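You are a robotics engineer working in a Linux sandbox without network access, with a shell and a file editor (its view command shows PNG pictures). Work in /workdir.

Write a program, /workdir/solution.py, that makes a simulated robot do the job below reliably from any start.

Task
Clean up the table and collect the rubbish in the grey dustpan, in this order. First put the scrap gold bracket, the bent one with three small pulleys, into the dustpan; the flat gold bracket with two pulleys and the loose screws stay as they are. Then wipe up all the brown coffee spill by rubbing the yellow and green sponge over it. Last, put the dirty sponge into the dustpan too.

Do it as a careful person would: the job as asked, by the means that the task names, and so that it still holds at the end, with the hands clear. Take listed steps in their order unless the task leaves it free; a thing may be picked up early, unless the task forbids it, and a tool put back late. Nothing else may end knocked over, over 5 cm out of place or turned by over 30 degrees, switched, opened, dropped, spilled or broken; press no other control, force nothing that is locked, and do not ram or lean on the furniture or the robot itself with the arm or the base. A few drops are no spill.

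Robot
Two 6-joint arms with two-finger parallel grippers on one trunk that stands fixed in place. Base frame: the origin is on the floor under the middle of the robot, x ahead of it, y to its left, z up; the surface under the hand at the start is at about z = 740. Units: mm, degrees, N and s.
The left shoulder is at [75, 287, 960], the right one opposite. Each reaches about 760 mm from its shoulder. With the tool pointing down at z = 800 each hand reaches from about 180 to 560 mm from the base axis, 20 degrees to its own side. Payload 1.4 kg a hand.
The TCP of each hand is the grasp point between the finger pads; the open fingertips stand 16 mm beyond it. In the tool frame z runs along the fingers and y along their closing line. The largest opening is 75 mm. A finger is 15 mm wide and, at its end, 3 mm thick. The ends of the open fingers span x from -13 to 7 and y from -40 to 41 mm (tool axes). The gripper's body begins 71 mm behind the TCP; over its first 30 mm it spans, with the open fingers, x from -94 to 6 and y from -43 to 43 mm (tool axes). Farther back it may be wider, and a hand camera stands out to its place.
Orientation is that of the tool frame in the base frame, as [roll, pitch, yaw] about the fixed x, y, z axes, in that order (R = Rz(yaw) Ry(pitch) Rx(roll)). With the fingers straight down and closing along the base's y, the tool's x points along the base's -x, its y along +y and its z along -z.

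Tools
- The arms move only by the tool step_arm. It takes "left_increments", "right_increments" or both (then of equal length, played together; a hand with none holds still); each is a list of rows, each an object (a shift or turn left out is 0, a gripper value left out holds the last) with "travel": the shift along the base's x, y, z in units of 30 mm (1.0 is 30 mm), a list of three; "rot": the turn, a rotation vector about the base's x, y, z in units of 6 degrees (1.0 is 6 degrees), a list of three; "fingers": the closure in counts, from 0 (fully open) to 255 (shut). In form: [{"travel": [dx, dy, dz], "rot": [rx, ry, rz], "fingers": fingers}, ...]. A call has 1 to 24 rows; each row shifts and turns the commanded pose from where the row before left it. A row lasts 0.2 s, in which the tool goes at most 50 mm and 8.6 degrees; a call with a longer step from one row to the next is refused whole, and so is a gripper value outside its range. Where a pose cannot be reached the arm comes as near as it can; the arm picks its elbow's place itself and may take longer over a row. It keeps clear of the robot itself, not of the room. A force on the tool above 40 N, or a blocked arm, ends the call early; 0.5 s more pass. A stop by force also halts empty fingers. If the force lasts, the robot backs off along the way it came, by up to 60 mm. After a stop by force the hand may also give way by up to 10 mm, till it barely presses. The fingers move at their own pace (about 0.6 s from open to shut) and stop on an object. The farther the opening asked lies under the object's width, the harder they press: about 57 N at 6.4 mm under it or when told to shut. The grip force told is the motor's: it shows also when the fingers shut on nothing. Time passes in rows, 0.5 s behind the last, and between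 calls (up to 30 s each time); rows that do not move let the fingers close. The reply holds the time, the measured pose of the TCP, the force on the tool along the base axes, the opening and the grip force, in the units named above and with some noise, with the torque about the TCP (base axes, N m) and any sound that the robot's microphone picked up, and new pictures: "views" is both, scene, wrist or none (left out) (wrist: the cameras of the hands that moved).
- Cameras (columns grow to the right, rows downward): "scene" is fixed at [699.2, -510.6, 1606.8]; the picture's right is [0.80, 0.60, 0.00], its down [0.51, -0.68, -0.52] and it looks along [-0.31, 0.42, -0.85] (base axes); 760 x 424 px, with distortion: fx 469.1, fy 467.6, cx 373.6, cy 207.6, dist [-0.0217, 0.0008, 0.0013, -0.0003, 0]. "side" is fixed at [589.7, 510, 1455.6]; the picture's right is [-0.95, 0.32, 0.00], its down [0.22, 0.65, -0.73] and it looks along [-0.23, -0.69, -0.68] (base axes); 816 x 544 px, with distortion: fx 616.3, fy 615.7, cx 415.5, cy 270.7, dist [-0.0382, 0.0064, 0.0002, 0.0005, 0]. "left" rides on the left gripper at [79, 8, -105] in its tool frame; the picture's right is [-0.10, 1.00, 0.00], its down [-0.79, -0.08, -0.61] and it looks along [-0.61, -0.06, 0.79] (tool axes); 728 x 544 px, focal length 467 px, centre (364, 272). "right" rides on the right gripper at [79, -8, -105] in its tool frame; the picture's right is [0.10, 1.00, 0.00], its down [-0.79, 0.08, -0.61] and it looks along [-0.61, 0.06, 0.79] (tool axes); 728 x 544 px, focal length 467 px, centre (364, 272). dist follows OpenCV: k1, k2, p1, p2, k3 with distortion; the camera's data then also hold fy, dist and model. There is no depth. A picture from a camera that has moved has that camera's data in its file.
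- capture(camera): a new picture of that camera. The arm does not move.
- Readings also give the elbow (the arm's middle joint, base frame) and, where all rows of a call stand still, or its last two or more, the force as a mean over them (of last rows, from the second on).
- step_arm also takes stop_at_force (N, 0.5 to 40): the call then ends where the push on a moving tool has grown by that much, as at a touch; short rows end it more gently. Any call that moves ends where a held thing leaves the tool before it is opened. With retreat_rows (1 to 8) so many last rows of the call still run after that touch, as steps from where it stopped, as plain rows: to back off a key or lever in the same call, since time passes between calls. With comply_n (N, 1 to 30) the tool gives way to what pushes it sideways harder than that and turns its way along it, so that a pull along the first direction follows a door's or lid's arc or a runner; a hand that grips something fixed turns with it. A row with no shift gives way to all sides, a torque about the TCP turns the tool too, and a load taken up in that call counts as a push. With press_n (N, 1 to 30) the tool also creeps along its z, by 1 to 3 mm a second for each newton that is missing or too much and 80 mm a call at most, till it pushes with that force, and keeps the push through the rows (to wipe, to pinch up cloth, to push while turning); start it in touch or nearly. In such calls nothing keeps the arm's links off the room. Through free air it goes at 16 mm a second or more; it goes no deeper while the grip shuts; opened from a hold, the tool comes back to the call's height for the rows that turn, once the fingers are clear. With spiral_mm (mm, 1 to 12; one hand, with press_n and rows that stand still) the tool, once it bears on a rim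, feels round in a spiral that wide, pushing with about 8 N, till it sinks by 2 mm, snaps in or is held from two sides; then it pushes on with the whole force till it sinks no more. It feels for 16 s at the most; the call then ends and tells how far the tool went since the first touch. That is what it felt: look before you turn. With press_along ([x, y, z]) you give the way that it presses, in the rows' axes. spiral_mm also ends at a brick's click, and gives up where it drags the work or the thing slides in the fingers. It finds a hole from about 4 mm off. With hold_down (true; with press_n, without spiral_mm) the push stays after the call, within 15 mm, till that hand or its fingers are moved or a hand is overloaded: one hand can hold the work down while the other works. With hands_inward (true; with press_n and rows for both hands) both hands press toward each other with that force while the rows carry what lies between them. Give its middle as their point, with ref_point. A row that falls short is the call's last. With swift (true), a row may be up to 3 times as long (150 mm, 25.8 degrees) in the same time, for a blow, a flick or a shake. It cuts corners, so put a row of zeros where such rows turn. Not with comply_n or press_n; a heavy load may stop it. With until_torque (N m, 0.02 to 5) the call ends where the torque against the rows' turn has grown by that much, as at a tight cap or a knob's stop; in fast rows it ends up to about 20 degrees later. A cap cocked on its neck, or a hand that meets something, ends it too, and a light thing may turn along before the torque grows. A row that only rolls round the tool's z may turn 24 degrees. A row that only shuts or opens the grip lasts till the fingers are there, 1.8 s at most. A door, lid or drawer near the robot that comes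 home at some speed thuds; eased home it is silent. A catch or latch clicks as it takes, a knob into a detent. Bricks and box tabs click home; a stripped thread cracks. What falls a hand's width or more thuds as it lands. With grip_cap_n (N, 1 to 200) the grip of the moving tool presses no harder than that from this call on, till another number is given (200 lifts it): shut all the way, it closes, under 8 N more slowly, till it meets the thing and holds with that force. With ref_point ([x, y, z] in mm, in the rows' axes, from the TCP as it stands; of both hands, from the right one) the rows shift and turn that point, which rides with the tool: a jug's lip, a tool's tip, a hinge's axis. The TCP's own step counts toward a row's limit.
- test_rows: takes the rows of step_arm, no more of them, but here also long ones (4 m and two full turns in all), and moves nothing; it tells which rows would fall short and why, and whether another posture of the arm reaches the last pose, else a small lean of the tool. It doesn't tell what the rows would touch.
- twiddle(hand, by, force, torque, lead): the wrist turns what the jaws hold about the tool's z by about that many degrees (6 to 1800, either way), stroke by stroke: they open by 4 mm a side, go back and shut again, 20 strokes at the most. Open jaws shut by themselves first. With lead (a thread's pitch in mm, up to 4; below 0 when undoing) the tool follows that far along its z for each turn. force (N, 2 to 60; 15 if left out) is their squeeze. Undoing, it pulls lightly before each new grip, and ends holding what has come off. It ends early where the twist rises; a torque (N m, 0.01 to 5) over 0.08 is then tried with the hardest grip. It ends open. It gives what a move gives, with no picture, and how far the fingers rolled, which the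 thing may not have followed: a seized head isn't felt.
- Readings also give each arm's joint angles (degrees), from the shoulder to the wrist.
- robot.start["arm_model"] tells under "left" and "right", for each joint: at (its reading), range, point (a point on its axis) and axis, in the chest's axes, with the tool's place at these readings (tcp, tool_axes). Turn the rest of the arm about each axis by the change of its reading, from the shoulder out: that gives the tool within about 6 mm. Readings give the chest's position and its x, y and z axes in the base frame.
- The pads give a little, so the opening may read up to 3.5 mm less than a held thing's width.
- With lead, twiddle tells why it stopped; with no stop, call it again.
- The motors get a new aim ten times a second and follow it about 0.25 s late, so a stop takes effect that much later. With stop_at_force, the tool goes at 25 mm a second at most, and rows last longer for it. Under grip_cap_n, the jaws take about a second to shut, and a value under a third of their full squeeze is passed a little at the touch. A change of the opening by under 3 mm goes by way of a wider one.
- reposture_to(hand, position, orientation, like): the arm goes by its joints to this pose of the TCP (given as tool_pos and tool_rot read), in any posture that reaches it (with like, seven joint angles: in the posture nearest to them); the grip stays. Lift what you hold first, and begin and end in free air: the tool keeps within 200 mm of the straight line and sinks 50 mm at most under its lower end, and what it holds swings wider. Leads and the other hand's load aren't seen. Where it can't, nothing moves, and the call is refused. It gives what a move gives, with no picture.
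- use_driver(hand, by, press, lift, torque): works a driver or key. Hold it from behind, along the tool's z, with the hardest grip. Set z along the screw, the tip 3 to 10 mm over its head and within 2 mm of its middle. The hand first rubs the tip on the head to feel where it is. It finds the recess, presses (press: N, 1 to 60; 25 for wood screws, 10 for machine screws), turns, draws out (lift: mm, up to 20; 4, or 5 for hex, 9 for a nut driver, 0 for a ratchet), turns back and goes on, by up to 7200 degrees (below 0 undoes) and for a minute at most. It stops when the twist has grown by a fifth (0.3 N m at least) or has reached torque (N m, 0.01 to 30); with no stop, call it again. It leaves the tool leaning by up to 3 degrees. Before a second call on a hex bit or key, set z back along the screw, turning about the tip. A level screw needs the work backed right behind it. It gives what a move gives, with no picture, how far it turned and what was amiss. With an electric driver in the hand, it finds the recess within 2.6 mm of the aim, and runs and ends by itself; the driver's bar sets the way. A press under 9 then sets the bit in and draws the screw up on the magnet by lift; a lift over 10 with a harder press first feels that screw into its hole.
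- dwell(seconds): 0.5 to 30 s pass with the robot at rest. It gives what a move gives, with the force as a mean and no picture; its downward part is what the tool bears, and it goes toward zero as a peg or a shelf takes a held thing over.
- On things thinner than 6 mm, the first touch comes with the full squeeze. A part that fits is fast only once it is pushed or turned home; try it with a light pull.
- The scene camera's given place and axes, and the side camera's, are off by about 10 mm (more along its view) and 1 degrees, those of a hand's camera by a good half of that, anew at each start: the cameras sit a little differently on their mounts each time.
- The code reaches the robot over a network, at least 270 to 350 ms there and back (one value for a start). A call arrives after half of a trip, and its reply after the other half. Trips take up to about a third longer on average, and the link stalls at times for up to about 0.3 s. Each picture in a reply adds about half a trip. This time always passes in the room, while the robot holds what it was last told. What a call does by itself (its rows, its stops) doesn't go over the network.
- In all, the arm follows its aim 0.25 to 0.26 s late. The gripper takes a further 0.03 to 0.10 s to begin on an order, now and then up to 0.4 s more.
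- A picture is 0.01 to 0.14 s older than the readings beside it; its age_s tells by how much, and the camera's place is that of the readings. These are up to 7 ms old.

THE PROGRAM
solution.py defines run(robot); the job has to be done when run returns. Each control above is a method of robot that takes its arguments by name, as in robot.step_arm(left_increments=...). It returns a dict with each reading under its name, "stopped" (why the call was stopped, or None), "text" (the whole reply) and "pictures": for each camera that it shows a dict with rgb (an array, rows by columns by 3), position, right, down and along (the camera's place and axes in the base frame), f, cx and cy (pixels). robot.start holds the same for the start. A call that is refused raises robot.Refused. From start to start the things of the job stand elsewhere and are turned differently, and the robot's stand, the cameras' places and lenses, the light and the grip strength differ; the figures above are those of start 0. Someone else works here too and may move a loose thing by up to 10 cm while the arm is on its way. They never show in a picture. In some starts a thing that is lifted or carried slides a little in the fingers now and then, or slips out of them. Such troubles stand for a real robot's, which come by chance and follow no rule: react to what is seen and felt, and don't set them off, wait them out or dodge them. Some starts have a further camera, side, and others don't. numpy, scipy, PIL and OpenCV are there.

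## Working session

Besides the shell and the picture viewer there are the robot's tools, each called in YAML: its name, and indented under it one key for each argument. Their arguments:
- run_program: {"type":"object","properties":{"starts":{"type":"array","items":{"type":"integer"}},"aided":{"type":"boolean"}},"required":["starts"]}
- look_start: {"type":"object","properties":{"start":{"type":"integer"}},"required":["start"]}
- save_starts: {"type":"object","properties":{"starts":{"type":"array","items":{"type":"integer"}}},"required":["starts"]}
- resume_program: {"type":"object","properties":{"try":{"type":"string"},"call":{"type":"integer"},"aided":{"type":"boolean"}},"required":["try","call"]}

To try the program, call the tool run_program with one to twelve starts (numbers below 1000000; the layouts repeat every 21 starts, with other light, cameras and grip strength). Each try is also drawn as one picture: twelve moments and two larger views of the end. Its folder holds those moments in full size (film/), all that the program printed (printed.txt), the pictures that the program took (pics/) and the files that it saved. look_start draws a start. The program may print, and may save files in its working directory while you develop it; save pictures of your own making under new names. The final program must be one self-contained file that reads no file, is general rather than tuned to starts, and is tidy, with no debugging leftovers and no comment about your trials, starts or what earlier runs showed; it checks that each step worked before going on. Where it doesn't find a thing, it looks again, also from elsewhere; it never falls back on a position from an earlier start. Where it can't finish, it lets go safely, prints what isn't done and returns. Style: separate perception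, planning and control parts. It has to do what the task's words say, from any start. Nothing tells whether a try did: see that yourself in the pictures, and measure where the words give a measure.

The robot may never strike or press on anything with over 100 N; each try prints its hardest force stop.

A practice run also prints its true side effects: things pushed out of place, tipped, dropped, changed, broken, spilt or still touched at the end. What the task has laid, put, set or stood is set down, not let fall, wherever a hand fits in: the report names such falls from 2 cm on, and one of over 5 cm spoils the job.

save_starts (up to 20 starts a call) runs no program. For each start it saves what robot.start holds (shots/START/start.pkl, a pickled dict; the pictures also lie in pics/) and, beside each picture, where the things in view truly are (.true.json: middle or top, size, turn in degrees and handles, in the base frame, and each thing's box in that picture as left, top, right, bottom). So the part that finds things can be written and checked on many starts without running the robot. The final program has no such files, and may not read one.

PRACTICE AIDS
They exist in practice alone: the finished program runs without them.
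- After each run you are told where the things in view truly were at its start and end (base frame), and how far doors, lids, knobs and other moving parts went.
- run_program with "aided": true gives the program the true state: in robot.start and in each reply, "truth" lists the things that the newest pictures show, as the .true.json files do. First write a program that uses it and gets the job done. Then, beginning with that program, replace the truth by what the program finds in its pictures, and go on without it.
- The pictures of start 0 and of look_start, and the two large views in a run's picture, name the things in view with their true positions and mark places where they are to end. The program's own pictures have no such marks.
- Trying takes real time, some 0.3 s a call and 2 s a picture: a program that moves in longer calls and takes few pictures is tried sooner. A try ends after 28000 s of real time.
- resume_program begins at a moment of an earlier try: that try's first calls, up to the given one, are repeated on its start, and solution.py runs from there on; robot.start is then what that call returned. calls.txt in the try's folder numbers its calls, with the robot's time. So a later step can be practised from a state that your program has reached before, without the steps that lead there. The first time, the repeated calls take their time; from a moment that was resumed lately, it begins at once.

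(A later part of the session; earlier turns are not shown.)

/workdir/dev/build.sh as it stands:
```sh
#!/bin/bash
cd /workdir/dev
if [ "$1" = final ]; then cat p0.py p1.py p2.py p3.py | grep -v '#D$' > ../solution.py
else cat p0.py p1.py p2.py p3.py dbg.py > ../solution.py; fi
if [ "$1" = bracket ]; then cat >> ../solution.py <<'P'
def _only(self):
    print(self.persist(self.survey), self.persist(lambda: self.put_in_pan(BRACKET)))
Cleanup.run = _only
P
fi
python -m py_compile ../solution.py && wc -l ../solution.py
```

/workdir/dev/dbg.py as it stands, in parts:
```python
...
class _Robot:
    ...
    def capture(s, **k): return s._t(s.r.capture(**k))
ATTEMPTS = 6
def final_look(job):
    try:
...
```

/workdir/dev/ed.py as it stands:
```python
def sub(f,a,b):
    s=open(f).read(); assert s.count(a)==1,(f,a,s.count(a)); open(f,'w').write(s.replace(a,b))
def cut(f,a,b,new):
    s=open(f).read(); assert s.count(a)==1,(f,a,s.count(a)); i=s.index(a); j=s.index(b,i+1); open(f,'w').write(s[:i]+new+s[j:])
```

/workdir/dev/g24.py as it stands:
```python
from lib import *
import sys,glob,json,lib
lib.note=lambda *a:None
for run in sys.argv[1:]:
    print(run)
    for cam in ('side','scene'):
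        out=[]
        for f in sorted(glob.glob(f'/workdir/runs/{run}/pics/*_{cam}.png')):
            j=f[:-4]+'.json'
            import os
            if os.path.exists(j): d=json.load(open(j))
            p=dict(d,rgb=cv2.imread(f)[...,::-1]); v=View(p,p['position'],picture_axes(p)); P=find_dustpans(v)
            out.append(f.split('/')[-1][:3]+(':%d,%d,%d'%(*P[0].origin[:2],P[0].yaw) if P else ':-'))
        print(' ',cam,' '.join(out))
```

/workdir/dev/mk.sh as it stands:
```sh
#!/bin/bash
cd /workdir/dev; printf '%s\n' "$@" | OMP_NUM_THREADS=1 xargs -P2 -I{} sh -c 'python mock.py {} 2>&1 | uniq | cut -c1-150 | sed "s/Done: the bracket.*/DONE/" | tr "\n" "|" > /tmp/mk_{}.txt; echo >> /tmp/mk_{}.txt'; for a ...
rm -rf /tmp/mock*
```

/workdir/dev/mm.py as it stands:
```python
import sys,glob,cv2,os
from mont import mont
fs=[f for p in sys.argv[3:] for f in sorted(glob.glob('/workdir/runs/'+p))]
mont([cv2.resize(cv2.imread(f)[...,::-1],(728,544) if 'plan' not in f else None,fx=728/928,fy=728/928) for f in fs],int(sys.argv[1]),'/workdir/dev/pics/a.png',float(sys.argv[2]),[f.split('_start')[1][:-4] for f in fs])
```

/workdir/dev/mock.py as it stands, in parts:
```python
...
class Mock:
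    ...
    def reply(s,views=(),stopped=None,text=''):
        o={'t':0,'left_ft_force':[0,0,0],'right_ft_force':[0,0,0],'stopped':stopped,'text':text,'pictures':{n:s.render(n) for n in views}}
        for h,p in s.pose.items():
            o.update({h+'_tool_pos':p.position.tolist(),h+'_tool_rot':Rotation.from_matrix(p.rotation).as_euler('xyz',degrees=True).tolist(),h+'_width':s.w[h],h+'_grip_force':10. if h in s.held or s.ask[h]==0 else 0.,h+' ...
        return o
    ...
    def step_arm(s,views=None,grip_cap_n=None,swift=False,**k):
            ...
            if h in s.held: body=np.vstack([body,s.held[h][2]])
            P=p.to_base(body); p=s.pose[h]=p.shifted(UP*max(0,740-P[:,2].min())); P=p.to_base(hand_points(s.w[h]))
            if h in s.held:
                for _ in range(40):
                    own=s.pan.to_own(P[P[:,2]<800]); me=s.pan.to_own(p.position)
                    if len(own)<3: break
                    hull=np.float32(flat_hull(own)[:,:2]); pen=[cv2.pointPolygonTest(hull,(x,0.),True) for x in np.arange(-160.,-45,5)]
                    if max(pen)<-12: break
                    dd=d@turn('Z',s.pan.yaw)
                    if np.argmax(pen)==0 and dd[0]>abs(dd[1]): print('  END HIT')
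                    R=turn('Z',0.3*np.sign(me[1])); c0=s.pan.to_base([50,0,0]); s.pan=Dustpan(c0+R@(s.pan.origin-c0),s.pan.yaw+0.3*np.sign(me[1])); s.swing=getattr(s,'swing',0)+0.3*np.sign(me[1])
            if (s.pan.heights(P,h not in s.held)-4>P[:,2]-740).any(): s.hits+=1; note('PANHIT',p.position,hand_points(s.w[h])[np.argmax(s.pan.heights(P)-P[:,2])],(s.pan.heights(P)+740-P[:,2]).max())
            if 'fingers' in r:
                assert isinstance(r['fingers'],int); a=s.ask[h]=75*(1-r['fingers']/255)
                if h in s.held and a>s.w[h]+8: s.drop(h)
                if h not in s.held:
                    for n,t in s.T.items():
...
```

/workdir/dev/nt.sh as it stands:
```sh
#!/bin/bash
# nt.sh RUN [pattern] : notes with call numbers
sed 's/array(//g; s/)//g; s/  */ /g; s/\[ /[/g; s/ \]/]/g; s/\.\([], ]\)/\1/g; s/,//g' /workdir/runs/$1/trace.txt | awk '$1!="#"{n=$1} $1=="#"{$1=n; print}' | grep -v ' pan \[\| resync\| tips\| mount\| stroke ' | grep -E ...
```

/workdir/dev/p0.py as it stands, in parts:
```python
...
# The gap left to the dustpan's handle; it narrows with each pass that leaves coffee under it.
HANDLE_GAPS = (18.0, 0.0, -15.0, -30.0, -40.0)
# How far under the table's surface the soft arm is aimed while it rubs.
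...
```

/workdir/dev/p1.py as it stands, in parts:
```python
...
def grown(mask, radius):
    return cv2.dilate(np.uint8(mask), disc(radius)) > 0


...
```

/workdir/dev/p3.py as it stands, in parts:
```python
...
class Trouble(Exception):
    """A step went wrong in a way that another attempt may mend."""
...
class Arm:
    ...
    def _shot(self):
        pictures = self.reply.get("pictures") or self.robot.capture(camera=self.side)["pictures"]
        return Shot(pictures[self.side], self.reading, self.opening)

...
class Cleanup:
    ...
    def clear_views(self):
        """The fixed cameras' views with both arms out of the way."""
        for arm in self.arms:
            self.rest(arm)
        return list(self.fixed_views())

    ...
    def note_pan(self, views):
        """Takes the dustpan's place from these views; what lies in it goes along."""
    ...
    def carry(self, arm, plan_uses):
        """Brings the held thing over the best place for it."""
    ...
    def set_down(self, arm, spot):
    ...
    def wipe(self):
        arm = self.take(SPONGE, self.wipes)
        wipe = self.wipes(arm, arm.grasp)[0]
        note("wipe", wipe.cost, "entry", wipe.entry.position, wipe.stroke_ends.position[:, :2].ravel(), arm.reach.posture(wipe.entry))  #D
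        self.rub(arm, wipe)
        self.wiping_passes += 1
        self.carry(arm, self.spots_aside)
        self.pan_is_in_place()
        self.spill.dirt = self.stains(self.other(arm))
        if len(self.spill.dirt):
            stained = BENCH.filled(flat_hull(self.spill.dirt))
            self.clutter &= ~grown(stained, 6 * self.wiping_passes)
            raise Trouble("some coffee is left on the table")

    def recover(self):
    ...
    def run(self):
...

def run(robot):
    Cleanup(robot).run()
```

run_program:
  starts: [119,98,77,20006]
  aided: true

```text
start 119: the program ran to its end; ended at 339 s after 207 calls; force stops 0; side effects: none; picture: runs/061_start119/film.png
truly, at the start (base frame, mm): three pulley bracket middle [614.0, -187.0, 753.0], turned -80.0 degrees; dustpan middle [445.0, -282.0, 772.0], turned -90.0 degrees; sponge middle [467.0, 212.0, 756.0]; dial cord pulley middle [605.0, -186.0, 756.0], turned to -0.0 degrees (shut 0.0, open 360.0); dial cord pulley middle [612.0, -166.0, 744.0], turned to 0.0 degrees (shut 0.0, open 360.0); sorting tray middle [628.0, -385.0, 750.0], turned -90.0 degrees; dial cord pulley middle [620.0, 72.0, 749.0], turned to -0.0 degrees (shut 0.0, open 360.0); snapped dial cord middle [647.0, -96.0, 751.0]; two pulley bracket middle [630.0, 60.0, 746.0], turned -90.0 degrees
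truly, at the end (base frame, mm): three pulley bracket middle [478.0, -397.0, 757.0], turned -80.0 degrees; dustpan middle [426.0, -352.0, 772.0], turned -85.0 degrees; sponge middle [383.0, -404.0, 760.0]; dial cord pulley middle [469.0, -395.0, 760.0], turned to -2.7 degrees (shut 0.0, open 360.0); dial cord pulley middle [476.0, -376.0, 748.0], turned to -0.0 degrees (shut 0.0, open 360.0); dial cord pulley middle [478.0, -391.0, 751.0], turned to -0.1 degrees (shut 0.0, open 360.0); parts scale tare button middle [414.0, 595.0, 759.0], slid to -0.0 (shut 0.0, open 2.0); cross screwdriver middle [605.0, 310.0, 755.0], turned -82.0 degrees; sorting tray middle [628.0, -385.0, 750.0], turned -90.0 degrees; parts scale middle [500.0, 650.0, 749.0], turned -90.0 degrees
truly, parts that move: dial cord pulley turns from 0 (shut) to 360 (open) degrees: -0 at the start, -0 to -0 on the way, -0 at the end; dial cord pulley turns from 0 (shut) to 360 (open) degrees: 0 at the start, 0 to 0 on the way, 0 at the end; dial cord pulley turns from 0 (shut) to 360 (open) degrees: -0 at the start, -0 to -0 on the way, -0 at the end; dial cord pulley turns from 0 (shut) to 360 (open) degrees: -0 at the start, -0 to -0 on the way, -0 at the end; dial cord pulley turns from 0 (shut) to 360 (open) degrees: -0 at the start, -0 to -0 on the way, -0 at the end; parts scale tare button slides from 0 (shut) to 2 (open) mm: -0 at the start, -0 to -0 on the way, -0 at the end; dial cord pulley turns from 0 (shut) to 360 (open) degrees: -0 at the start, -0 to -0 on the way, -0 at the end; dial cord pulley turns from 0 (shut) to 360 (open) degrees: -2.3 at the start, -2.3 to -2.3 on the way, -2.3 at the end
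Done: the bracket and the sponge lie in the dustpan and the coffee is wiped up.

start 98: the program ran to its end; ended at 344 s after 206 calls; force stops 0; side effects: none; picture: runs/061_start98/film.png
truly, at the start (base frame, mm): three pulley bracket middle [614.0, -187.0, 753.0], turned -80.0 degrees; dustpan middle [445.0, -282.0, 772.0], turned -90.0 degrees; sponge middle [467.0, 212.0, 756.0]; dial cord pulley middle [620.0, 72.0, 749.0], turned to -0.0 degrees (shut 0.0, open 360.0); 12.2 mm crowned washer middle [607.0, 2.0, 743.0], turned -19.0 degrees; two pulley bracket middle [630.0, 60.0, 746.0], turned -90.0 degrees
truly, at the end (base frame, mm): three pulley bracket middle [495.0, -322.0, 757.0], turned -82.0 degrees; dustpan middle [443.0, -282.0, 772.0], turned -90.0 degrees; sponge middle [405.0, -325.0, 760.0]; dial cord pulley middle [486.0, -320.0, 760.0], turned to 3.9 degrees (shut 0.0, open 360.0); dial cord pulley middle [494.0, -300.0, 748.0], turned to -0.0 degrees (shut 0.0, open 360.0); cross screwdriver middle [605.0, 310.0, 755.0], turned -82.0 degrees; sorting tray middle [628.0, -385.0, 750.0], turned -90.0 degrees; parts scale middle [500.0, 650.0, 749.0], turned -90.0 degrees
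truly, parts that move: dial cord pulley turns from 0 (shut) to 360 (open) degrees: -0 at the start, -0 to -0 on the way, -0 at the end; dial cord pulley turns from 0 (shut) to 360 (open) degrees: -0 at the start, -0 to -0 on the way, -0 at the end; dial cord pulley turns from 0 (shut) to 360 (open) degrees: 0 at the start, 0 to 0 on the way, 0 at the end; dial cord pulley turns from 0 (shut) to 360 (open) degrees: -0 at the start, -0 to -0 on the way, -0 at the end; dial cord pulley turns from 0 (shut) to 360 (open) degrees: -0 at the start, -0 to -0 on the way, -0 at the end; dial cord pulley turns from 0 (shut) to 360 (open) degrees: -0 at the start, -0 to -0 on the way, -0 at the end; parts scale tare button slides from 0 (shut) to 2 (open) mm: -0 at the start, -0 to -0 on the way, -0 at the end; dial cord pulley turns from 0 (shut) to 360 (open) degrees: 0.8 at the start, 0.8 to 0.8 on the way, 0.8 at the end
Done: the bracket and the sponge lie in the dustpan and the coffee is wiped up.

start 77: the program ran to its end; ended at 358 s after 203 calls; force stops 0; side effects: none; picture: runs/061_start77/film.png
truly, at the start (base frame, mm): three pulley bracket middle [614.0, -187.0, 753.0], turned -80.0 degrees; dustpan middle [445.0, -282.0, 772.0], turned -90.0 degrees; sponge middle [467.0, 212.0, 756.0]; dial cord pulley middle [605.0, -186.0, 756.0], turned to -0.0 degrees (shut 0.0, open 360.0); dial cord pulley middle [612.0, -166.0, 744.0], turned to 0.0 degrees (shut 0.0, open 360.0); 12.2 mm crowned washer middle [607.0, 2.0, 743.0], turned -19.0 degrees; dial cord pulley middle [620.0, 72.0, 749.0], turned to -0.0 degrees (shut 0.0, open 360.0); two pulley bracket middle [630.0, 60.0, 746.0], turned -90.0 degrees; 13 mm flat washer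 middle [623.0, -21.0, 740.0], turned -39.0 degrees; sorting tray middle [628.0, -385.0, 750.0], turned -90.0 degrees; dial pointer carriage middle [638.0, 29.0, 747.0], turned -86.0 degrees; dial cord pulley middle [649.0, 51.0, 749.0], turned to -0.0 degrees (shut 0.0, open 360.0)
truly, at the end (base frame, mm): three pulley bracket middle [499.0, -321.0, 757.0], turned -95.0 degrees; dustpan middle [445.0, -282.0, 772.0], turned -90.0 degrees; sponge middle [403.0, -324.0, 760.0]; dial cord pulley middle [491.0, -317.0, 760.0], turned to 49.4 degrees (shut 0.0, open 360.0); dial cord pulley middle [502.0, -300.0, 748.0], turned to -0.9 degrees (shut 0.0, open 360.0); parts scale tare button middle [414.0, 595.0, 759.0], slid to -0.0 (shut 0.0, open 2.0); cross screwdriver middle [605.0, 310.0, 755.0], turned -82.0 degrees; sorting tray middle [628.0, -385.0, 750.0], turned -90.0 degrees; parts scale middle [500.0, 650.0, 749.0], turned -90.0 degrees
truly, parts that move: dial cord pulley turns from 0 (shut) to 360 (open) degrees: -0 at the start, -0 to -0 on the way, -0 at the end; dial cord pulley turns from 0 (shut) to 360 (open) degrees: 0 at the start, 0 to 0 on the way, 0 at the end; dial cord pulley turns from 0 (shut) to 360 (open) degrees: -0 at the start, -0 to -0 on the way, -0 at the end; dial cord pulley turns from 0 (shut) to 360 (open) degrees: -0 at the start, -0 to -0 on the way, -0 at the end; dial cord pulley turns from 0 (shut) to 360 (open) degrees: -0 at the start, -0 to -0 on the way, -0 at the end; parts scale tare button slides from 0 (shut) to 2 (open) mm: -0 at the start, -0 to -0 on the way, -0 at the end; dial cord pulley turns from 0 (shut) to 360 (open) degrees: -0 at the start, -0 to -0 on the way, -0 at the end; dial cord pulley turns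 from 0 (shut) to 360 (open) degrees: 47.8 at the start, 47.8 to 48.3 on the way, 48.3 at the end
Done: the bracket and the sponge lie in the dustpan and the coffee is wiped up.

start 20006: the program ran to its end; ended at 357 s after 206 calls; force stops 0; side effects: none; picture: runs/061_start20006/film.png
truly, at the start (base frame, mm): three pulley bracket middle [614.0, -187.0, 753.0], turned -80.0 degrees; dustpan middle [445.0, -282.0, 772.0], turned -90.0 degrees; sponge middle [467.0, 212.0, 756.0]; dial cord pulley middle [605.0, -186.0, 756.0], turned to -0.0 degrees (shut 0.0, open 360.0); dial cord pulley middle [612.0, -166.0, 744.0], turned to 0.0 degrees (shut 0.0, open 360.0); 8 mm pan head screw middle [606.0, 3.0, 746.0], turned 52.0 degrees; 12.2 mm crowned washer middle [607.0, 2.0, 743.0], turned -19.0 degrees; 7 mm pan head screw middle [604.0, -14.0, 742.0], turned 114.0 degrees; sorting tray middle [628.0, -385.0, 750.0], turned -90.0 degrees; dial cord pulley middle [620.0, 72.0, 749.0], turned to -0.0 degrees (shut 0.0, open 360.0); snapped dial cord middle [647.0, -96.0, 751.0]; split washer middle [629.0, -66.0, 740.0], turned -28.0 degrees; 5 mm pan head screw middle [622.0, 17.0, 742.0], turned 88.0 degrees; 6 mm pan head screw middle [617.0, -19.0, 742.0], turned 79.0 degrees; two pulley bracket middle [630.0, 60.0, 746.0], turned -90.0 degrees; 13 mm flat washer middle [623.0, -21.0, 740.0], turned -39.0 degrees
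truly, at the end (base frame, mm): three pulley bracket middle [385.0, -336.0, 757.0], turned 103.0 degrees; dustpan middle [445.0, -282.0, 772.0], turned -90.0 degrees; sponge middle [468.0, -330.0, 760.0]; dial cord pulley middle [393.0, -337.0, 760.0], turned to 27.3 degrees (shut 0.0, open 360.0); dial cord pulley middle [388.0, -358.0, 748.0], turned to -0.7 degrees (shut 0.0, open 360.0); cross screwdriver middle [605.0, 310.0, 755.0], turned -82.0 degrees; sorting tray middle [628.0, -385.0, 750.0], turned -90.0 degrees; parts scale middle [500.0, 650.0, 749.0], turned -90.0 degrees
truly, parts that move: dial cord pulley turns from 0 (shut) to 360 (open) degrees: -0 at the start, -0 to -0 on the way, -0 at the end; dial cord pulley turns from 0 (shut) to 360 (open) degrees: 0 at the start, 0 to 0 on the way, 0 at the end; dial cord pulley turns from 0 (shut) to 360 (open) degrees: -0 at the start, -0 to -0 on the way, -0 at the end; dial cord pulley turns from 0 (shut) to 360 (open) degrees: -0 at the start, -0 to 27.3 on the way, 27.3 at the end; dial cord pulley turns from 0 (shut) to 360 (open) degrees: -0 at the start, -0 to -0 on the way, -0 at the end; parts scale tare button slides from 0 (shut) to 2 (open) mm: -0 at the start, -0 to -0 on the way, -0 at the end; dial cord pulley turns from 0 (shut) to 360 (open) degrees: 27.8 at the start, 27.8 to 27.8 on the way, 27.8 at the end; dial cord pulley turns from 0 (shut) to 360 (open) degrees: 0.1 at the start, 0.1 to 0.1 on the way, 0.1 at the end
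Done: the bracket and the sponge lie in the dustpan and the coffee is wiped up.
```

```bash
cd /workdir/dev; cat > e.py <<'E'
from ed import *
sub('p0.py','HANDLE_GAPS = (18.0, 0.0, -15.0, -30.0, -40.0)','HANDLE_GAPS = (18.0, -2.0, -15.0, -20.0)')
sub('p3.py','''            self.clutter &= ~grown(stained, 6 * self.wiping_passes)
''','''            self.clutter &= ~grown(stained, 6 * self.wiping_passes)
            self.note_pan(self.clear_views())
''')
sub('dbg.py','ATTEMPTS = 6\n','')
E
python e.py; sed -i 's/ | uniq | cut/ | uniq -c | sed "s,^ *1 ,,;s,^ *,," | cut/' mk.sh; ./build.sh; ./mk.sh 14:over160_16 5:panNear 14:over150_0 9:over140_0 | sed 's/TROUBLE some coffee is left on the table/left/g'; python g24.py 057_start119 | head -20; python g24.py 045_start77 | head -8;  python g24.py 061_start119 | head
```

```text
1888 ../solution.py
== 14:over160_16|7 left|DONE|calls 795 dirt 0 {'B': ([29., 46.]), 'S': ([ 49., -40.])} fall {'B': 5, 'S': 5} panhits 0 swing -22 unused set() 77s|
== 5:panNear|7 left|DONE|calls 785 dirt 0 {'B': ([ 71., -68.]), 'S': ([43., 19.])} fall {'B': 5, 'S': 5} panhits 0 swing -20 unused set() 80s|
== 14:over150_0|3 left|DONE|calls 463 dirt 0 {'B': ([ 55., -57.]), 'S': ([39., 40.])} fall {'B': 5, 'S': 5} panhits 2 swing -13 unused set() 45s|
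== 9:over140_0|4 left|DONE|calls 589 dirt 0 {'B': ([61., 50.]), 'S': ([ 41., -41.])} fall {'B': 5, 'S': 5} panhits 0 swing 17 unused set() 86s|
057_start119
  side 000:437,-306,270 001:437,-307,270 002:437,-307,270 029:427,-217,269 031:427,-217,269 033:428,-217,270 037:428,-217,270 063:428,-217,269 086:429,-216,269 090:429,-216,269 095:427,-216,269 160:427,-216,269 208:428,-216,269 258:431,-285,268 261:431,-285,268 302:430,-285,268 323:429,-284,268 327:- 357:431,-286,269 376:432,-285,268
  scene 000:438,-286,268 030:432,-195,267 032:432,-195,267 259:433,-264,266 262:433,-265,266 328:433,-265,266
045_start77
  side 000:457,-277,269 001:457,-277,269 002:457,-277,269 029:434,-224,273 031:433,-223,273 033:433,-223,273 037:434,-223,272 063:432,-223,272 078:439,-221,273 083:440,-221,273 088:439,-222,273 152:439,-221,273 197:440,-221,273 221:440,-222,273 226:439,-221,273 250:438,-219,272 266:-
  scene 000:452,-313,269 030:430,-256,273 032:428,-257,273
061_start119
  side 000:437,-306,270 001:437,-307,270 002:437,-307,270 029:419,-378,274 031:419,-378,274 033:419,-377,274 037:- 066:419,-378,274 088:417,-377,274 092:417,-377,274 097:418,-377,274 164:417,-377,274 185:418,-376,274 190:414,-377,275 217:418,-378,274 236:418,-378,-85
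  scene 000:438,-286,268 030:417,-356,272 032:417,-357,272 038:415,-357,272 186:416,-357,272
```

```bash
cd /workdir/dev; cp p3.py /tmp/p3.bak; cat > e.py <<'E'
from ed import *
sub('p3.py','''            self.note_pan(self.clear_views())
            raise Trouble("some coffee''','''            self.note_pan(self.clear_views())
            self.set_down(arm, self.carry(arm, self.spots_to_pass_on))
            raise Trouble("some coffee''')
E
python e.py; ./build.sh; ./mk.sh 14:over160_16 5:panNear 14:over150_0 9:over140_0 | sed 's/TROUBLE some coffee is left on the table/left/g'
```

```text
1889 ../solution.py
== 14:over160_16|2 left|DONE|calls 473 dirt 0 {'B': ([43., 50.]), 'S': ([ 49., -40.])} fall {'B': 5, 'S': 5} panhits 0 swing -5 unused set() 92s|
== 5:panNear|2 left|DONE|calls 428 dirt 0 {'B': ([ 51., -72.]), 'S': ([44., 19.])} fall {'B': 5, 'S': 5} panhits 0 swing -4 unused set() 98s|
== 14:over150_0|3 left|DONE|calls 548 dirt 0 {'B': ([ 55., -57.]), 'S': ([40., 40.])} fall {'B': 5, 'S': 5} panhits 2 swing -13 unused set() 107s|
== 9:over140_0|3 left|PAN DOUBT|DONE|calls 551 dirt 0 {'B': ([59., 51.]), 'S': ([44., 38.])} fall {'B': 5, 'S': 5} panhits 0 swing 15 unused set() 90s|
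```

```bash
cd /workdir/dev; cat > e.py <<'E'
from ed import *
sub('p3.py','''            self.set_down(arm, self.carry(arm, self.spots_to_pass_on))
            raise Trouble("some coffee''','''            # The next pass may need another grip, or the other hand.
            self.set_down(arm, self.carry(arm, self.spots_to_pass_on))
            raise Trouble("some coffee''')
E
python e.py; ./build.sh; python mock.py 14:over150_0 >/dev/null; grep -B8 -A2 PANHIT /tmp/mock*/trace.txt | cut -c1-220 | head -30; rm -rf /tmp/mock*; for r in 055_start98 057_start119 045_start77; do echo $r; sed -n 22,42p ../runs/$r/calls.txt | cut -c1-80 | tr '\n' '|'; echo; done
```

```text
1890 ../solution.py
40 r t 0 n 1 p [ 605. -191.  766.] e [0. 0. 6.] [-0. -0.  0.] f [0. 0. 0.] w 75.0 0.0 sl 28  
41 r t 0 n 1 p [ 605. -191.  763.] e [0. 0. 9.] [-0. -0.  0.] f [0. 0. 0.] w 75.0 0.0 sl 29  
42 r t 0 n 1 p [ 605. -191.  763.] e [ 0.  0. 15.] [-0. -0.  0.] f [0. 0. 0.] w 75.0 0.0 sl 29  
43 r t 0 n 1 p [ 605. -191.  763.] e [0. 0. 9.] [-0. -0.  0.] f [0. 0. 0.] w 75.0 0.0 sl 29  
# touch 0.22 0.0
44 r t 0 n 1 p [ 605. -191.  763.] e [0. 0. 9.] [-0. -0.  0.] f [0. 0. 0.] w 75.0 0.0 sl 29  
# check bracket blind (array([ 613., -189.,  754.]), -96, array([56., 32., 27.]), True)
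# miss [-2.  4.  0.]
# PANHIT [ 605. -191.  761.] [  8.  22. -33.] 4.42
# PANHIT [ 605. -191.  760.] [  8.  20. -33.] 5.11
45 r t 0 n 15 p [ 605. -191.  761.] e [ 0.  0. 12.] [-0. -0.  0.] f [0. 0. 0.] w 24.0 10.0 sl 29  
46 r t 0 n 4 p [ 605. -191.  761.] e [ 0.  0. 12.] [-0. -0.  0.] f [0. 0. 0.] w 24.0 10.0 sl 29  
055_start98
22 45.4 s capture|23 45.8 s capture|24 46.4 s capture|25 46.9 s capture|26 48.0 s capture|27 52.6 s step_arm|28 53.6 s step_arm|29 54.4 s capture|30 61.4 s step_arm|31 62.8 s step_arm|32 64.2 s step_arm|33 65.2 s step_arm|34 66.7 s step_arm|35 67.9 s step_arm|36 69.0 s step_arm|37 70.0 s step_arm|38 71.0 s step_arm|39 72.0 s step_arm|40 73.2 s step_arm|41 74.3 s step_arm|42 75.3 s step_arm|
057_start119
22 43.5 s capture|23 44.0 s capture|24 44.6 s capture|25 45.1 s capture|26 46.8 s capture|27 51.2 s step_arm|28 52.2 s step_arm|29 53.1 s capture|30 57.0 s step_arm|31 58.5 s step_arm|32 59.4 s step_arm|33 61.1 s step_arm|34 62.3 s step_arm|35 63.3 s step_arm|36 64.3 s step_arm|37 65.2 s step_arm|38 66.2 s step_arm|39 67.2 s step_arm|40 68.2 s step_arm|41 69.2 s step_arm|42 70.2 s step_arm|
045_start77
22 46.5 s capture|23 47.1 s capture|24 48.0 s capture|25 48.6 s capture|26 50.2 s capture|27 54.7 s step_arm|28 55.8 s step_arm|29 56.8 s capture|30 63.6 s step_arm|31 65.0 s step_arm|32 66.3 s step_arm|33 67.4 s step_arm|34 69.1 s step_arm|35 70.3 s step_arm|36 71.6 s step_arm|37 72.8 s step_arm|38 73.9 s step_arm|39 75.1 s step_arm|40 76.2 s step_arm|41 77.3 s step_arm|42 78.4 s step_arm|
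```

resume_program:
  try: "057_start119"
  call: 26
  aided: true

```text
start 119: the program crashed; ended at 47 s after 0 calls; force stops 0; side effects: dust sponge was laid on the spill, not wiped over it; picture: runs/062_start119/film.png
truly, at the start (base frame, mm): three pulley bracket middle [614.0, -187.0, 753.0], turned -80.0 degrees; dustpan middle [445.0, -282.0, 772.0], turned -90.0 degrees; sponge middle [467.0, 212.0, 756.0]; dial cord pulley middle [605.0, -186.0, 756.0], turned to -0.0 degrees (shut 0.0, open 360.0); dial cord pulley middle [612.0, -166.0, 744.0], turned to 0.0 degrees (shut 0.0, open 360.0); sorting tray middle [628.0, -385.0, 750.0], turned -90.0 degrees; dial cord pulley middle [620.0, 72.0, 749.0], turned to -0.0 degrees (shut 0.0, open 360.0); snapped dial cord middle [647.0, -96.0, 751.0]; two pulley bracket middle [630.0, 60.0, 746.0], turned -90.0 degrees
truly, at the end (base frame, mm): three pulley bracket middle [614.0, -187.0, 753.0], turned -80.0 degrees; dustpan middle [438.0, -194.0, 772.0], turned -90.0 degrees; sponge middle [467.0, 212.0, 756.0]; parts scale tare button middle [414.0, 595.0, 759.0], slid to -0.0 (shut 0.0, open 2.0); cross screwdriver middle [605.0, 310.0, 755.0], turned -82.0 degrees; sorting tray middle [628.0, -385.0, 750.0], turned -90.0 degrees; dial cord pulley middle [605.0, -186.0, 756.0], turned to -0.0 degrees (shut 0.0, open 360.0); dial cord pulley middle [612.0, -166.0, 744.0], turned to 0.0 degrees (shut 0.0, open 360.0); parts scale middle [500.0, 650.0, 749.0], turned -90.0 degrees; pliers middle [672.0, 353.0, 748.0], turned 105.0 degrees
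truly, parts that move: dial cord pulley turns from 0 (shut) to 360 (open) degrees: -0 at the start, -0 to -0 on the way, -0 at the end; dial cord pulley turns from 0 (shut) to 360 (open) degrees: 0 at the start, 0 to 0 on the way, 0 at the end; dial cord pulley turns from 0 (shut) to 360 (open) degrees: -0 at the start, -0 to -0 on the way, -0 at the end; dial cord pulley turns from 0 (shut) to 360 (open) degrees: -0 at the start, -0 to -0 on the way, -0 at the end; receiver volume knob turns from 0 (shut) to 270 (open) degrees: 0 at the start, 0 to 0 on the way, 0 at the end; parts scale tare button slides from 0 (shut) to 2 (open) mm: -0 at the start, -0 to -0 on the way, -0 at the end
Traceback (most recent call last):
  File "solution.py", line 1885, in run
    try: _run(_Robot(robot))
         ~~~~^^^^^^^^^^^^^^^
  File "solution.py", line 1810, in run
    Cleanup(robot).run()
    ~~~~~~~^^^^^^^
  File "solution.py", line 1387, in __init__
    self.arms = [Arm(robot, side) for side in ("left", "right")]
                 ~~~^^^^^^^^^^^^^
  File "solution.py", line 1188, in __init__
    self.eye = HandEye(self._shot(), self.shoulder)
                       ~~~~~~~~~~^^
  File "solution.py", line 1235, in _shot
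    return Shot(pictures[self.side], self.reading, self.opening)
                ~~~~~~~~^^^^^^^^^^^
KeyError: 'left'
```

resume_program:
  try: "055_start98"
  call: 26
  aided: true

```text
start 98: the program crashed; ended at 48 s after 0 calls; force stops 0; side effects: dust sponge was laid on the spill, not wiped over it; picture: runs/063_start98/film.png
truly, at the start (base frame, mm): three pulley bracket middle [614.0, -187.0, 753.0], turned -80.0 degrees; dustpan middle [445.0, -282.0, 772.0], turned -90.0 degrees; sponge middle [467.0, 212.0, 756.0]; dial cord pulley middle [620.0, 72.0, 749.0], turned to -0.0 degrees (shut 0.0, open 360.0); 12.2 mm crowned washer middle [607.0, 2.0, 743.0], turned -19.0 degrees; two pulley bracket middle [630.0, 60.0, 746.0], turned -90.0 degrees
truly, at the end (base frame, mm): three pulley bracket middle [614.0, -187.0, 753.0], turned -80.0 degrees; dustpan middle [434.0, -190.0, 772.0], turned -93.0 degrees; sponge middle [467.0, 212.0, 756.0]; cross screwdriver middle [605.0, 310.0, 755.0], turned -82.0 degrees; dial cord pulley middle [605.0, -186.0, 756.0], turned to -0.0 degrees (shut 0.0, open 360.0); sorting tray middle [628.0, -385.0, 750.0], turned -90.0 degrees; dial cord pulley middle [612.0, -166.0, 744.0], turned to 0.0 degrees (shut 0.0, open 360.0); parts scale middle [500.0, 650.0, 749.0], turned -90.0 degrees; pliers middle [672.0, 353.0, 748.0], turned 105.0 degrees
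truly, parts that move: dial cord pulley turns from 0 (shut) to 360 (open) degrees: -0 at the start, -0 to -0 on the way, -0 at the end; dial cord pulley turns from 0 (shut) to 360 (open) degrees: -0 at the start, -0 to -0 on the way, -0 at the end; dial cord pulley turns from 0 (shut) to 360 (open) degrees: 0 at the start, 0 to 0 on the way, 0 at the end; dial cord pulley turns from 0 (shut) to 360 (open) degrees: -0 at the start, -0 to -0 on the way, -0 at the end; dial cord pulley turns from 0 (shut) to 360 (open) degrees: -0 at the start, -0 to -0 on the way, -0 at the end
Traceback (most recent call last):
  File "solution.py", line 1885, in run
    try: _run(_Robot(robot))
         ~~~~^^^^^^^^^^^^^^^
  File "solution.py", line 1810, in run
    Cleanup(robot).run()
    ~~~~~~~^^^^^^^
  File "solution.py", line 1387, in __init__
    self.arms = [Arm(robot, side) for side in ("left", "right")]
                 ~~~^^^^^^^^^^^^^
  File "solution.py", line 1188, in __init__
    self.eye = HandEye(self._shot(), self.shoulder)
                       ~~~~~~~~~~^^
  File "solution.py", line 1235, in _shot
    return Shot(pictures[self.side], self.reading, self.opening)
                ~~~~~~~~^^^^^^^^^^^
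KeyError: 'left'
```

resume_program:
  try: "045_start77"
  call: 26
  aided: true

```text
start 77: the program crashed; ended at 50 s after 0 calls; force stops 0; side effects: dust sponge was laid on the spill, not wiped over it; picture: runs/064_start77/film.png
truly, at the start (base frame, mm): three pulley bracket middle [614.0, -187.0, 753.0], turned -80.0 degrees; dustpan middle [445.0, -282.0, 772.0], turned -90.0 degrees; sponge middle [467.0, 212.0, 756.0]; dial cord pulley middle [605.0, -186.0, 756.0], turned to -0.0 degrees (shut 0.0, open 360.0); dial cord pulley middle [612.0, -166.0, 744.0], turned to 0.0 degrees (shut 0.0, open 360.0); 12.2 mm crowned washer middle [607.0, 2.0, 743.0], turned -19.0 degrees; dial cord pulley middle [620.0, 72.0, 749.0], turned to -0.0 degrees (shut 0.0, open 360.0); two pulley bracket middle [630.0, 60.0, 746.0], turned -90.0 degrees; 13 mm flat washer middle [623.0, -21.0, 740.0], turned -39.0 degrees; sorting tray middle [628.0, -385.0, 750.0], turned -90.0 degrees; dial pointer carriage middle [638.0, 29.0, 747.0], turned -86.0 degrees; dial cord pulley middle [649.0, 51.0, 749.0], turned to -0.0 degrees (shut 0.0, open 360.0)
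truly, at the end (base frame, mm): three pulley bracket middle [614.0, -187.0, 753.0], turned -80.0 degrees; dustpan middle [423.0, -228.0, 772.0], turned -86.0 degrees; sponge middle [467.0, 212.0, 756.0]; parts scale tare button middle [414.0, 595.0, 759.0], slid to -0.0 (shut 0.0, open 2.0); cross screwdriver middle [605.0, 310.0, 755.0], turned -82.0 degrees; dial cord pulley middle [605.0, -186.0, 756.0], turned to -0.0 degrees (shut 0.0, open 360.0); sorting tray middle [628.0, -385.0, 750.0], turned -90.0 degrees; dial cord pulley middle [612.0, -166.0, 744.0], turned to 0.0 degrees (shut 0.0, open 360.0); parts scale middle [500.0, 650.0, 749.0], turned -90.0 degrees; pliers middle [672.0, 353.0, 748.0], turned 105.0 degrees
truly, parts that move: dial cord pulley turns from 0 (shut) to 360 (open) degrees: -0 at the start, -0 to -0 on the way, -0 at the end; dial cord pulley turns from 0 (shut) to 360 (open) degrees: 0 at the start, 0 to 0 on the way, 0 at the end; dial cord pulley turns from 0 (shut) to 360 (open) degrees: -0 at the start, -0 to -0 on the way, -0 at the end; dial cord pulley turns from 0 (shut) to 360 (open) degrees: -0 at the start, -0 to -0 on the way, -0 at the end; parts scale tare button slides from 0 (shut) to 2 (open) mm: -0 at the start, -0 to -0 on the way, -0 at the end
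Traceback (most recent call last):
  File "solution.py", line 1885, in run
    try: _run(_Robot(robot))
         ~~~~^^^^^^^^^^^^^^^
  File "solution.py", line 1810, in run
    Cleanup(robot).run()
    ~~~~~~~^^^^^^^
  File "solution.py", line 1387, in __init__
    self.arms = [Arm(robot, side) for side in ("left", "right")]
                 ~~~^^^^^^^^^^^^^
  File "solution.py", line 1188, in __init__
    self.eye = HandEye(self._shot(), self.shoulder)
                       ~~~~~~~~~~^^
  File "solution.py", line 1235, in _shot
    return Shot(pictures[self.side], self.reading, self.opening)
                ~~~~~~~~^^^^^^^^^^^
KeyError: 'left'
```

```bash
cd /workdir/dev; cat > e.py <<'E'
from ed import *
sub('p3.py','''        pictures = self.reply.get("pictures") or self.robot.capture(camera=self.side)["pictures"]
''','''        pictures = self.reply.get("pictures") or {}
        if self.side not in pictures:
            pictures = self.robot.capture(camera=self.side)["pictures"]
''')
sub('dbg.py','''def run(robot):
    try:''','''def run(robot):
    if len(robot.start.get('pictures') or {}) < 3:
        robot.start['pictures'] = {}
        for n in ('side', 'scene', 'left', 'right'):
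            with suppress(robot.Refused): robot.start['pictures'].update(robot.capture(camera=n)['pictures'])
    try:''')
E
python e.py; ./build.sh; ./mk.sh 2
```

```text
1896 ../solution.py
== 2|PAN DOUBT|DONE|calls 224 dirt 0 {'B': ([89., 44.]), 'S': ([ 47., -40.])} fall {'B': 5, 'S': 5} panhits 0 swing 43 unused set() 20s|
```

resume_program:
  try: "057_start119"
  call: 26
  aided: true

```text
start 119: the program ran to its end; ended at 547 s after 303 calls; force stops 0; side effects: none; picture: runs/065_start119/film.png
truly, at the start (base frame, mm): three pulley bracket middle [614.0, -187.0, 753.0], turned -80.0 degrees; dustpan middle [445.0, -282.0, 772.0], turned -90.0 degrees; sponge middle [467.0, 212.0, 756.0]; dial cord pulley middle [605.0, -186.0, 756.0], turned to -0.0 degrees (shut 0.0, open 360.0); dial cord pulley middle [612.0, -166.0, 744.0], turned to 0.0 degrees (shut 0.0, open 360.0); sorting tray middle [628.0, -385.0, 750.0], turned -90.0 degrees; dial cord pulley middle [620.0, 72.0, 749.0], turned to -0.0 degrees (shut 0.0, open 360.0); snapped dial cord middle [647.0, -96.0, 751.0]; two pulley bracket middle [630.0, 60.0, 746.0], turned -90.0 degrees
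truly, at the end (base frame, mm): three pulley bracket middle [477.0, -242.0, 757.0], turned -58.0 degrees; dustpan middle [438.0, -193.0, 772.0], turned -90.0 degrees; sponge middle [394.0, -232.0, 760.0]; dial cord pulley middle [469.0, -244.0, 760.0], turned to -0.3 degrees (shut 0.0, open 360.0); dial cord pulley middle [475.0, -236.0, 751.0], turned to 0.6 degrees (shut 0.0, open 360.0); dial cord pulley middle [467.0, -223.0, 748.0], turned to 0.3 degrees (shut 0.0, open 360.0); parts scale tare button middle [414.0, 595.0, 759.0], slid to -0.0 (shut 0.0, open 2.0); cross screwdriver middle [605.0, 310.0, 755.0], turned -82.0 degrees; sorting tray middle [628.0, -385.0, 750.0], turned -90.0 degrees; parts scale middle [500.0, 650.0, 749.0], turned -90.0 degrees
truly, parts that move: dial cord pulley turns from 0 (shut) to 360 (open) degrees: -0 at the start, -0 to -0 on the way, -0 at the end; dial cord pulley turns from 0 (shut) to 360 (open) degrees: 0 at the start, 0 to 0 on the way, 0 at the end; dial cord pulley turns from 0 (shut) to 360 (open) degrees: -0 at the start, -0 to -0 on the way, -0 at the end; parts scale tare button slides from 0 (shut) to 2 (open) mm: -0 at the start, -0 to -0 on the way, -0 at the end; dial cord pulley turns from 0 (shut) to 360 (open) degrees: -0 at the start, -0.3 to -0 on the way, -0.3 at the end; dial cord pulley turns from 0 (shut) to 360 (open) degrees: -0 at the start, -0 to -0 on the way, -0 at the end; dial cord pulley turns from 0 (shut) to 360 (open) degrees: -0.2 at the start, -0.3 to -0.2 on the way, -0.3 at the end; dial cord pulley turns from 0 (shut) to 360 (open) degrees: 0.4 at the start, 0.4 to 0.4 on the way, 0.4 at the end
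TROUBLE some coffee is left on the table
Done: the bracket and the sponge lie in the dustpan and the coffee is wiped up.
```

```bash
cd /workdir/dev; ./nt.sh 065_start119 'wipe|stain|TROUBLE|plan' 200 | tail -30; python mm.py 3 0.6 '065_start119/d*stains*'; sed -i "s/                    dd=d@turn('Z',s.pan.yaw)/                    dd=d@turn('Z',s.pan.yaw); note('SWING',h,p.position,me,max(pen))/" mock.py;  python mock.py 2 >/dev/null; grep -B4 -m3 SWING /tmp/mock*/trace.txt | cut -c1-220 | head -30; rm -rf /tmp/mock*
```

```text
28 plan right bracket open 40.0 cost 10.87 at [603.4 -226.3 761.1] posture [6.7 13.6 -3.4 -103.9] zxy [-97.6 14 0] thing yaw -97.59 slack 36.28
47 plan right bracket open 40.0 cost 6.2 at [479.5 -282.6 758.9] posture [-1.3 14.8 2.3 -81.6] zxy [-82.6 14.9 0] thing yaw -82.52 slack 103.25
75 plan left sponge open 75.0 cost 105.16 at [448.6 191.2 767] posture [-5.8 1.2 -7.1 65.7] zxy [60 -4 6] thing yaw 59.97 slack 104.58
97 wipe 108.23 entry [451.2 29 774.1] [473.3 -16.7 415.4 -13.7 476.8 -16.9 418.9 -13.9 480.2 -17.1 422.3 -14.1] [-26.4 4.4 -4.7 101.1]
130 plan left sponge open 75.0 cost 1.73 at [443.6 183 774.1] posture [-8 -0.6 -6.4 52.5] zxy [44.7 -3.4 5.5] thing yaw 45.31 slack 89.53
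135 stains 101 0.28
137 stains 647 0.35
139 stains 506 0.63
141 stains 1025 0.84
141 stains 1758 0.85
141 plan left sponge open 75.0 cost 0.05 at [353.8 52.2 774.1] posture [-35.9 -5.1 -3.9 5.2] zxy [-30.3 -3.4 5.5] thing yaw -29.69 slack 72.09
161 TROUBLE some coffee is left on the table
169 plan right sponge open 75.0 cost 47.12 at [360 51.6 769.8] posture [52 10.6 -16.6 -81.2] zxy [-29.5 8 -18] thing yaw 150.46 slack 51.08
191 wipe 33.42 entry [489.9 32.4 777.1] [504.7 -66.6 464.7 -64.4 504.7 -66.6 502 -116.4 462.5 -114.3 502 -116.4 504.6 -67.2 464.7 -65.1 504.6 -67.2 502 -117 465 -107.7 502 -117 504.6 -67.8 464.7 -65.7
260 plan right sponge open 75.0 cost 52.83 at [447.6 -295.3 777.1] posture [0.9 18.4 7 -2.7] zxy [0.6 7.5 -18.3] thing yaw 179.94 slack 170.16
265 stains 0 0.69
267 stains 0 0.71
269 stains 0 0.9
271 stains 0 0.83
271 stains 0 0.85
271 plan right sponge open 75.0 cost 11.62 at [385.7 -261.7 777.1] posture [8.5 -4.8 19.1 81.6] zxy [90.6 7.5 -18.3] thing yaw 269.94 slack 103.05
299 final stains 0 0.3
71 r t 0 n 1 p [ 471. -351.  784.] e [0. 0. 6.] [-0.  0. -0.] f [0. 0. 0.] w 24.0 10.0 sl 168  
72 r t 0 n 1 p [ 471. -351.  778.] e [0. 0. 6.] [-0.  0. -0.] f [0. 0. 0.] w 24.0 10.0 sl 168  
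73 r t 0 n 1 p [ 471. -351.  772.] e [0. 0. 6.] [-0.  0. -0.] f [0. 0. 0.] w 24.0 10.0 sl 168  
74 r t 0 n 1 p [ 471. -351.  766.] e [0. 0. 6.] [-0.  0. -0.] f [0. 0. 0.] w 24.0 10.0 sl 168  
# SWING right [ 471. -351.  760.] [41. 50. 20.] -4.07
# SWING right [ 471. -351.  760.] [41. 50. 20.] -3.78
# SWING right [ 471. -351.  760.] [41. 50. 20.] -3.48
```

View /workdir/dev/pics/a.png

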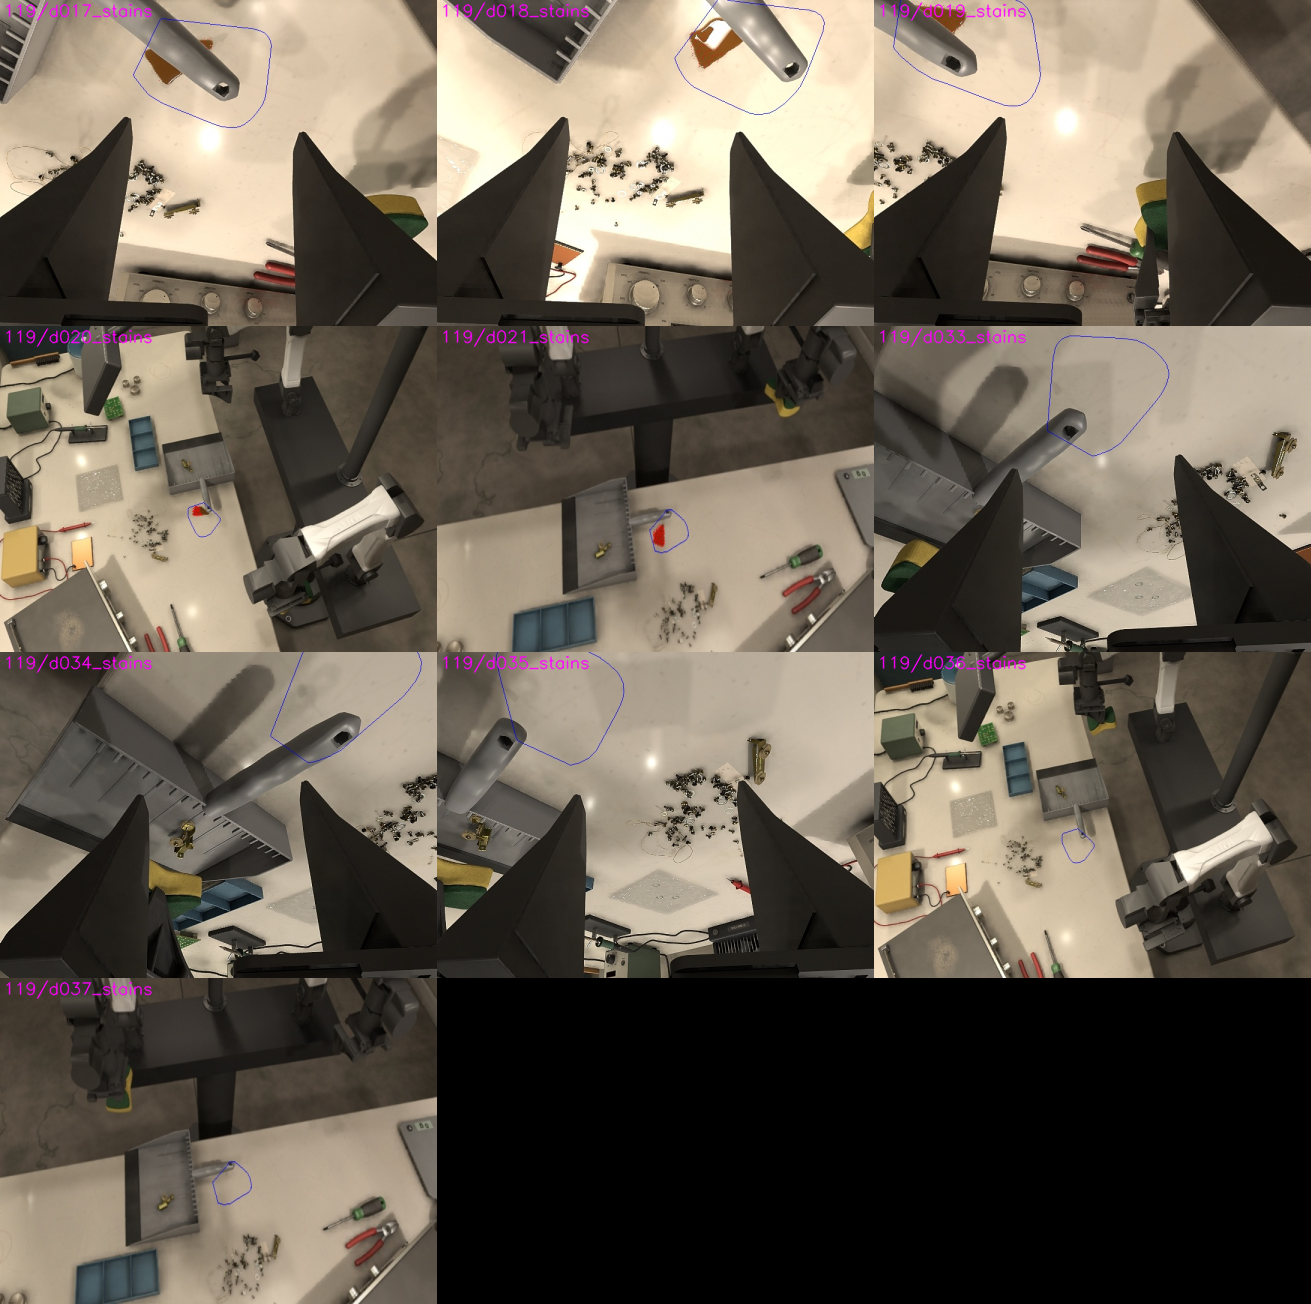

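resume_program:
  try: "055_start98"
  call: 26
  aided: true

```text
start 98: the program ran to its end; ended at 631 s after 340 calls; force stops 0; side effects: none; picture: runs/066_start98/film.png
truly, at the start (base frame, mm): three pulley bracket middle [614.0, -187.0, 753.0], turned -80.0 degrees; dustpan middle [445.0, -282.0, 772.0], turned -90.0 degrees; sponge middle [467.0, 212.0, 756.0]; dial cord pulley middle [620.0, 72.0, 749.0], turned to -0.0 degrees (shut 0.0, open 360.0); 12.2 mm crowned washer middle [607.0, 2.0, 743.0], turned -19.0 degrees; two pulley bracket middle [630.0, 60.0, 746.0], turned -90.0 degrees
truly, at the end (base frame, mm): three pulley bracket middle [454.0, -230.0, 757.0], turned -48.0 degrees; dustpan middle [407.0, -192.0, 772.0], turned -85.0 degrees; sponge middle [371.0, -234.0, 776.0]; dial cord pulley middle [446.0, -233.0, 760.0], turned to -0.4 degrees (shut 0.0, open 360.0); dial cord pulley middle [451.0, -224.0, 751.0], turned to 0.0 degrees (shut 0.0, open 360.0); dial cord pulley middle [441.0, -212.0, 748.0], turned to -0.6 degrees (shut 0.0, open 360.0); cross screwdriver middle [605.0, 310.0, 755.0], turned -82.0 degrees; sorting tray middle [628.0, -385.0, 750.0], turned -90.0 degrees; parts scale middle [500.0, 650.0, 749.0], turned -90.0 degrees; pliers middle [672.0, 353.0, 748.0], turned 105.0 degrees
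truly, parts that move: dial cord pulley turns from 0 (shut) to 360 (open) degrees: -0 at the start, -0.4 to -0 on the way, -0.4 at the end; parts scale tare button slides from 0 (shut) to 2 (open) mm: -0 at the start, -0 to -0 on the way, -0 at the end; dial cord pulley turns from 0 (shut) to 360 (open) degrees: -0 at the start, -0 to -0 on the way, -0 at the end; dial cord pulley turns from 0 (shut) to 360 (open) degrees: 0 at the start, 0 to 0 on the way, 0 at the end; dial cord pulley turns from 0 (shut) to 360 (open) degrees: -0 at the start, -0 to -0 on the way, -0 at the end; dial cord pulley turns from 0 (shut) to 360 (open) degrees: -0 at the start, -0 to -0 on the way, -0 at the end; dial cord pulley turns from 0 (shut) to 360 (open) degrees: -0 at the start, -0 to -0 on the way, -0 at the end; dial cord pulley turns from 0 (shut) to 360 (open) degrees: -0.4 at the start, -0.4 to -0.4 on the way, -0.4 at the end
TROUBLE the sponge is no longer where it was seen
TROUBLE the sponge is no longer where it was seen
PAN DOUBT
TROUBLE some coffee is left on the table
Done: the bracket and the sponge lie in the dustpan and the coffee is wiped up.
```

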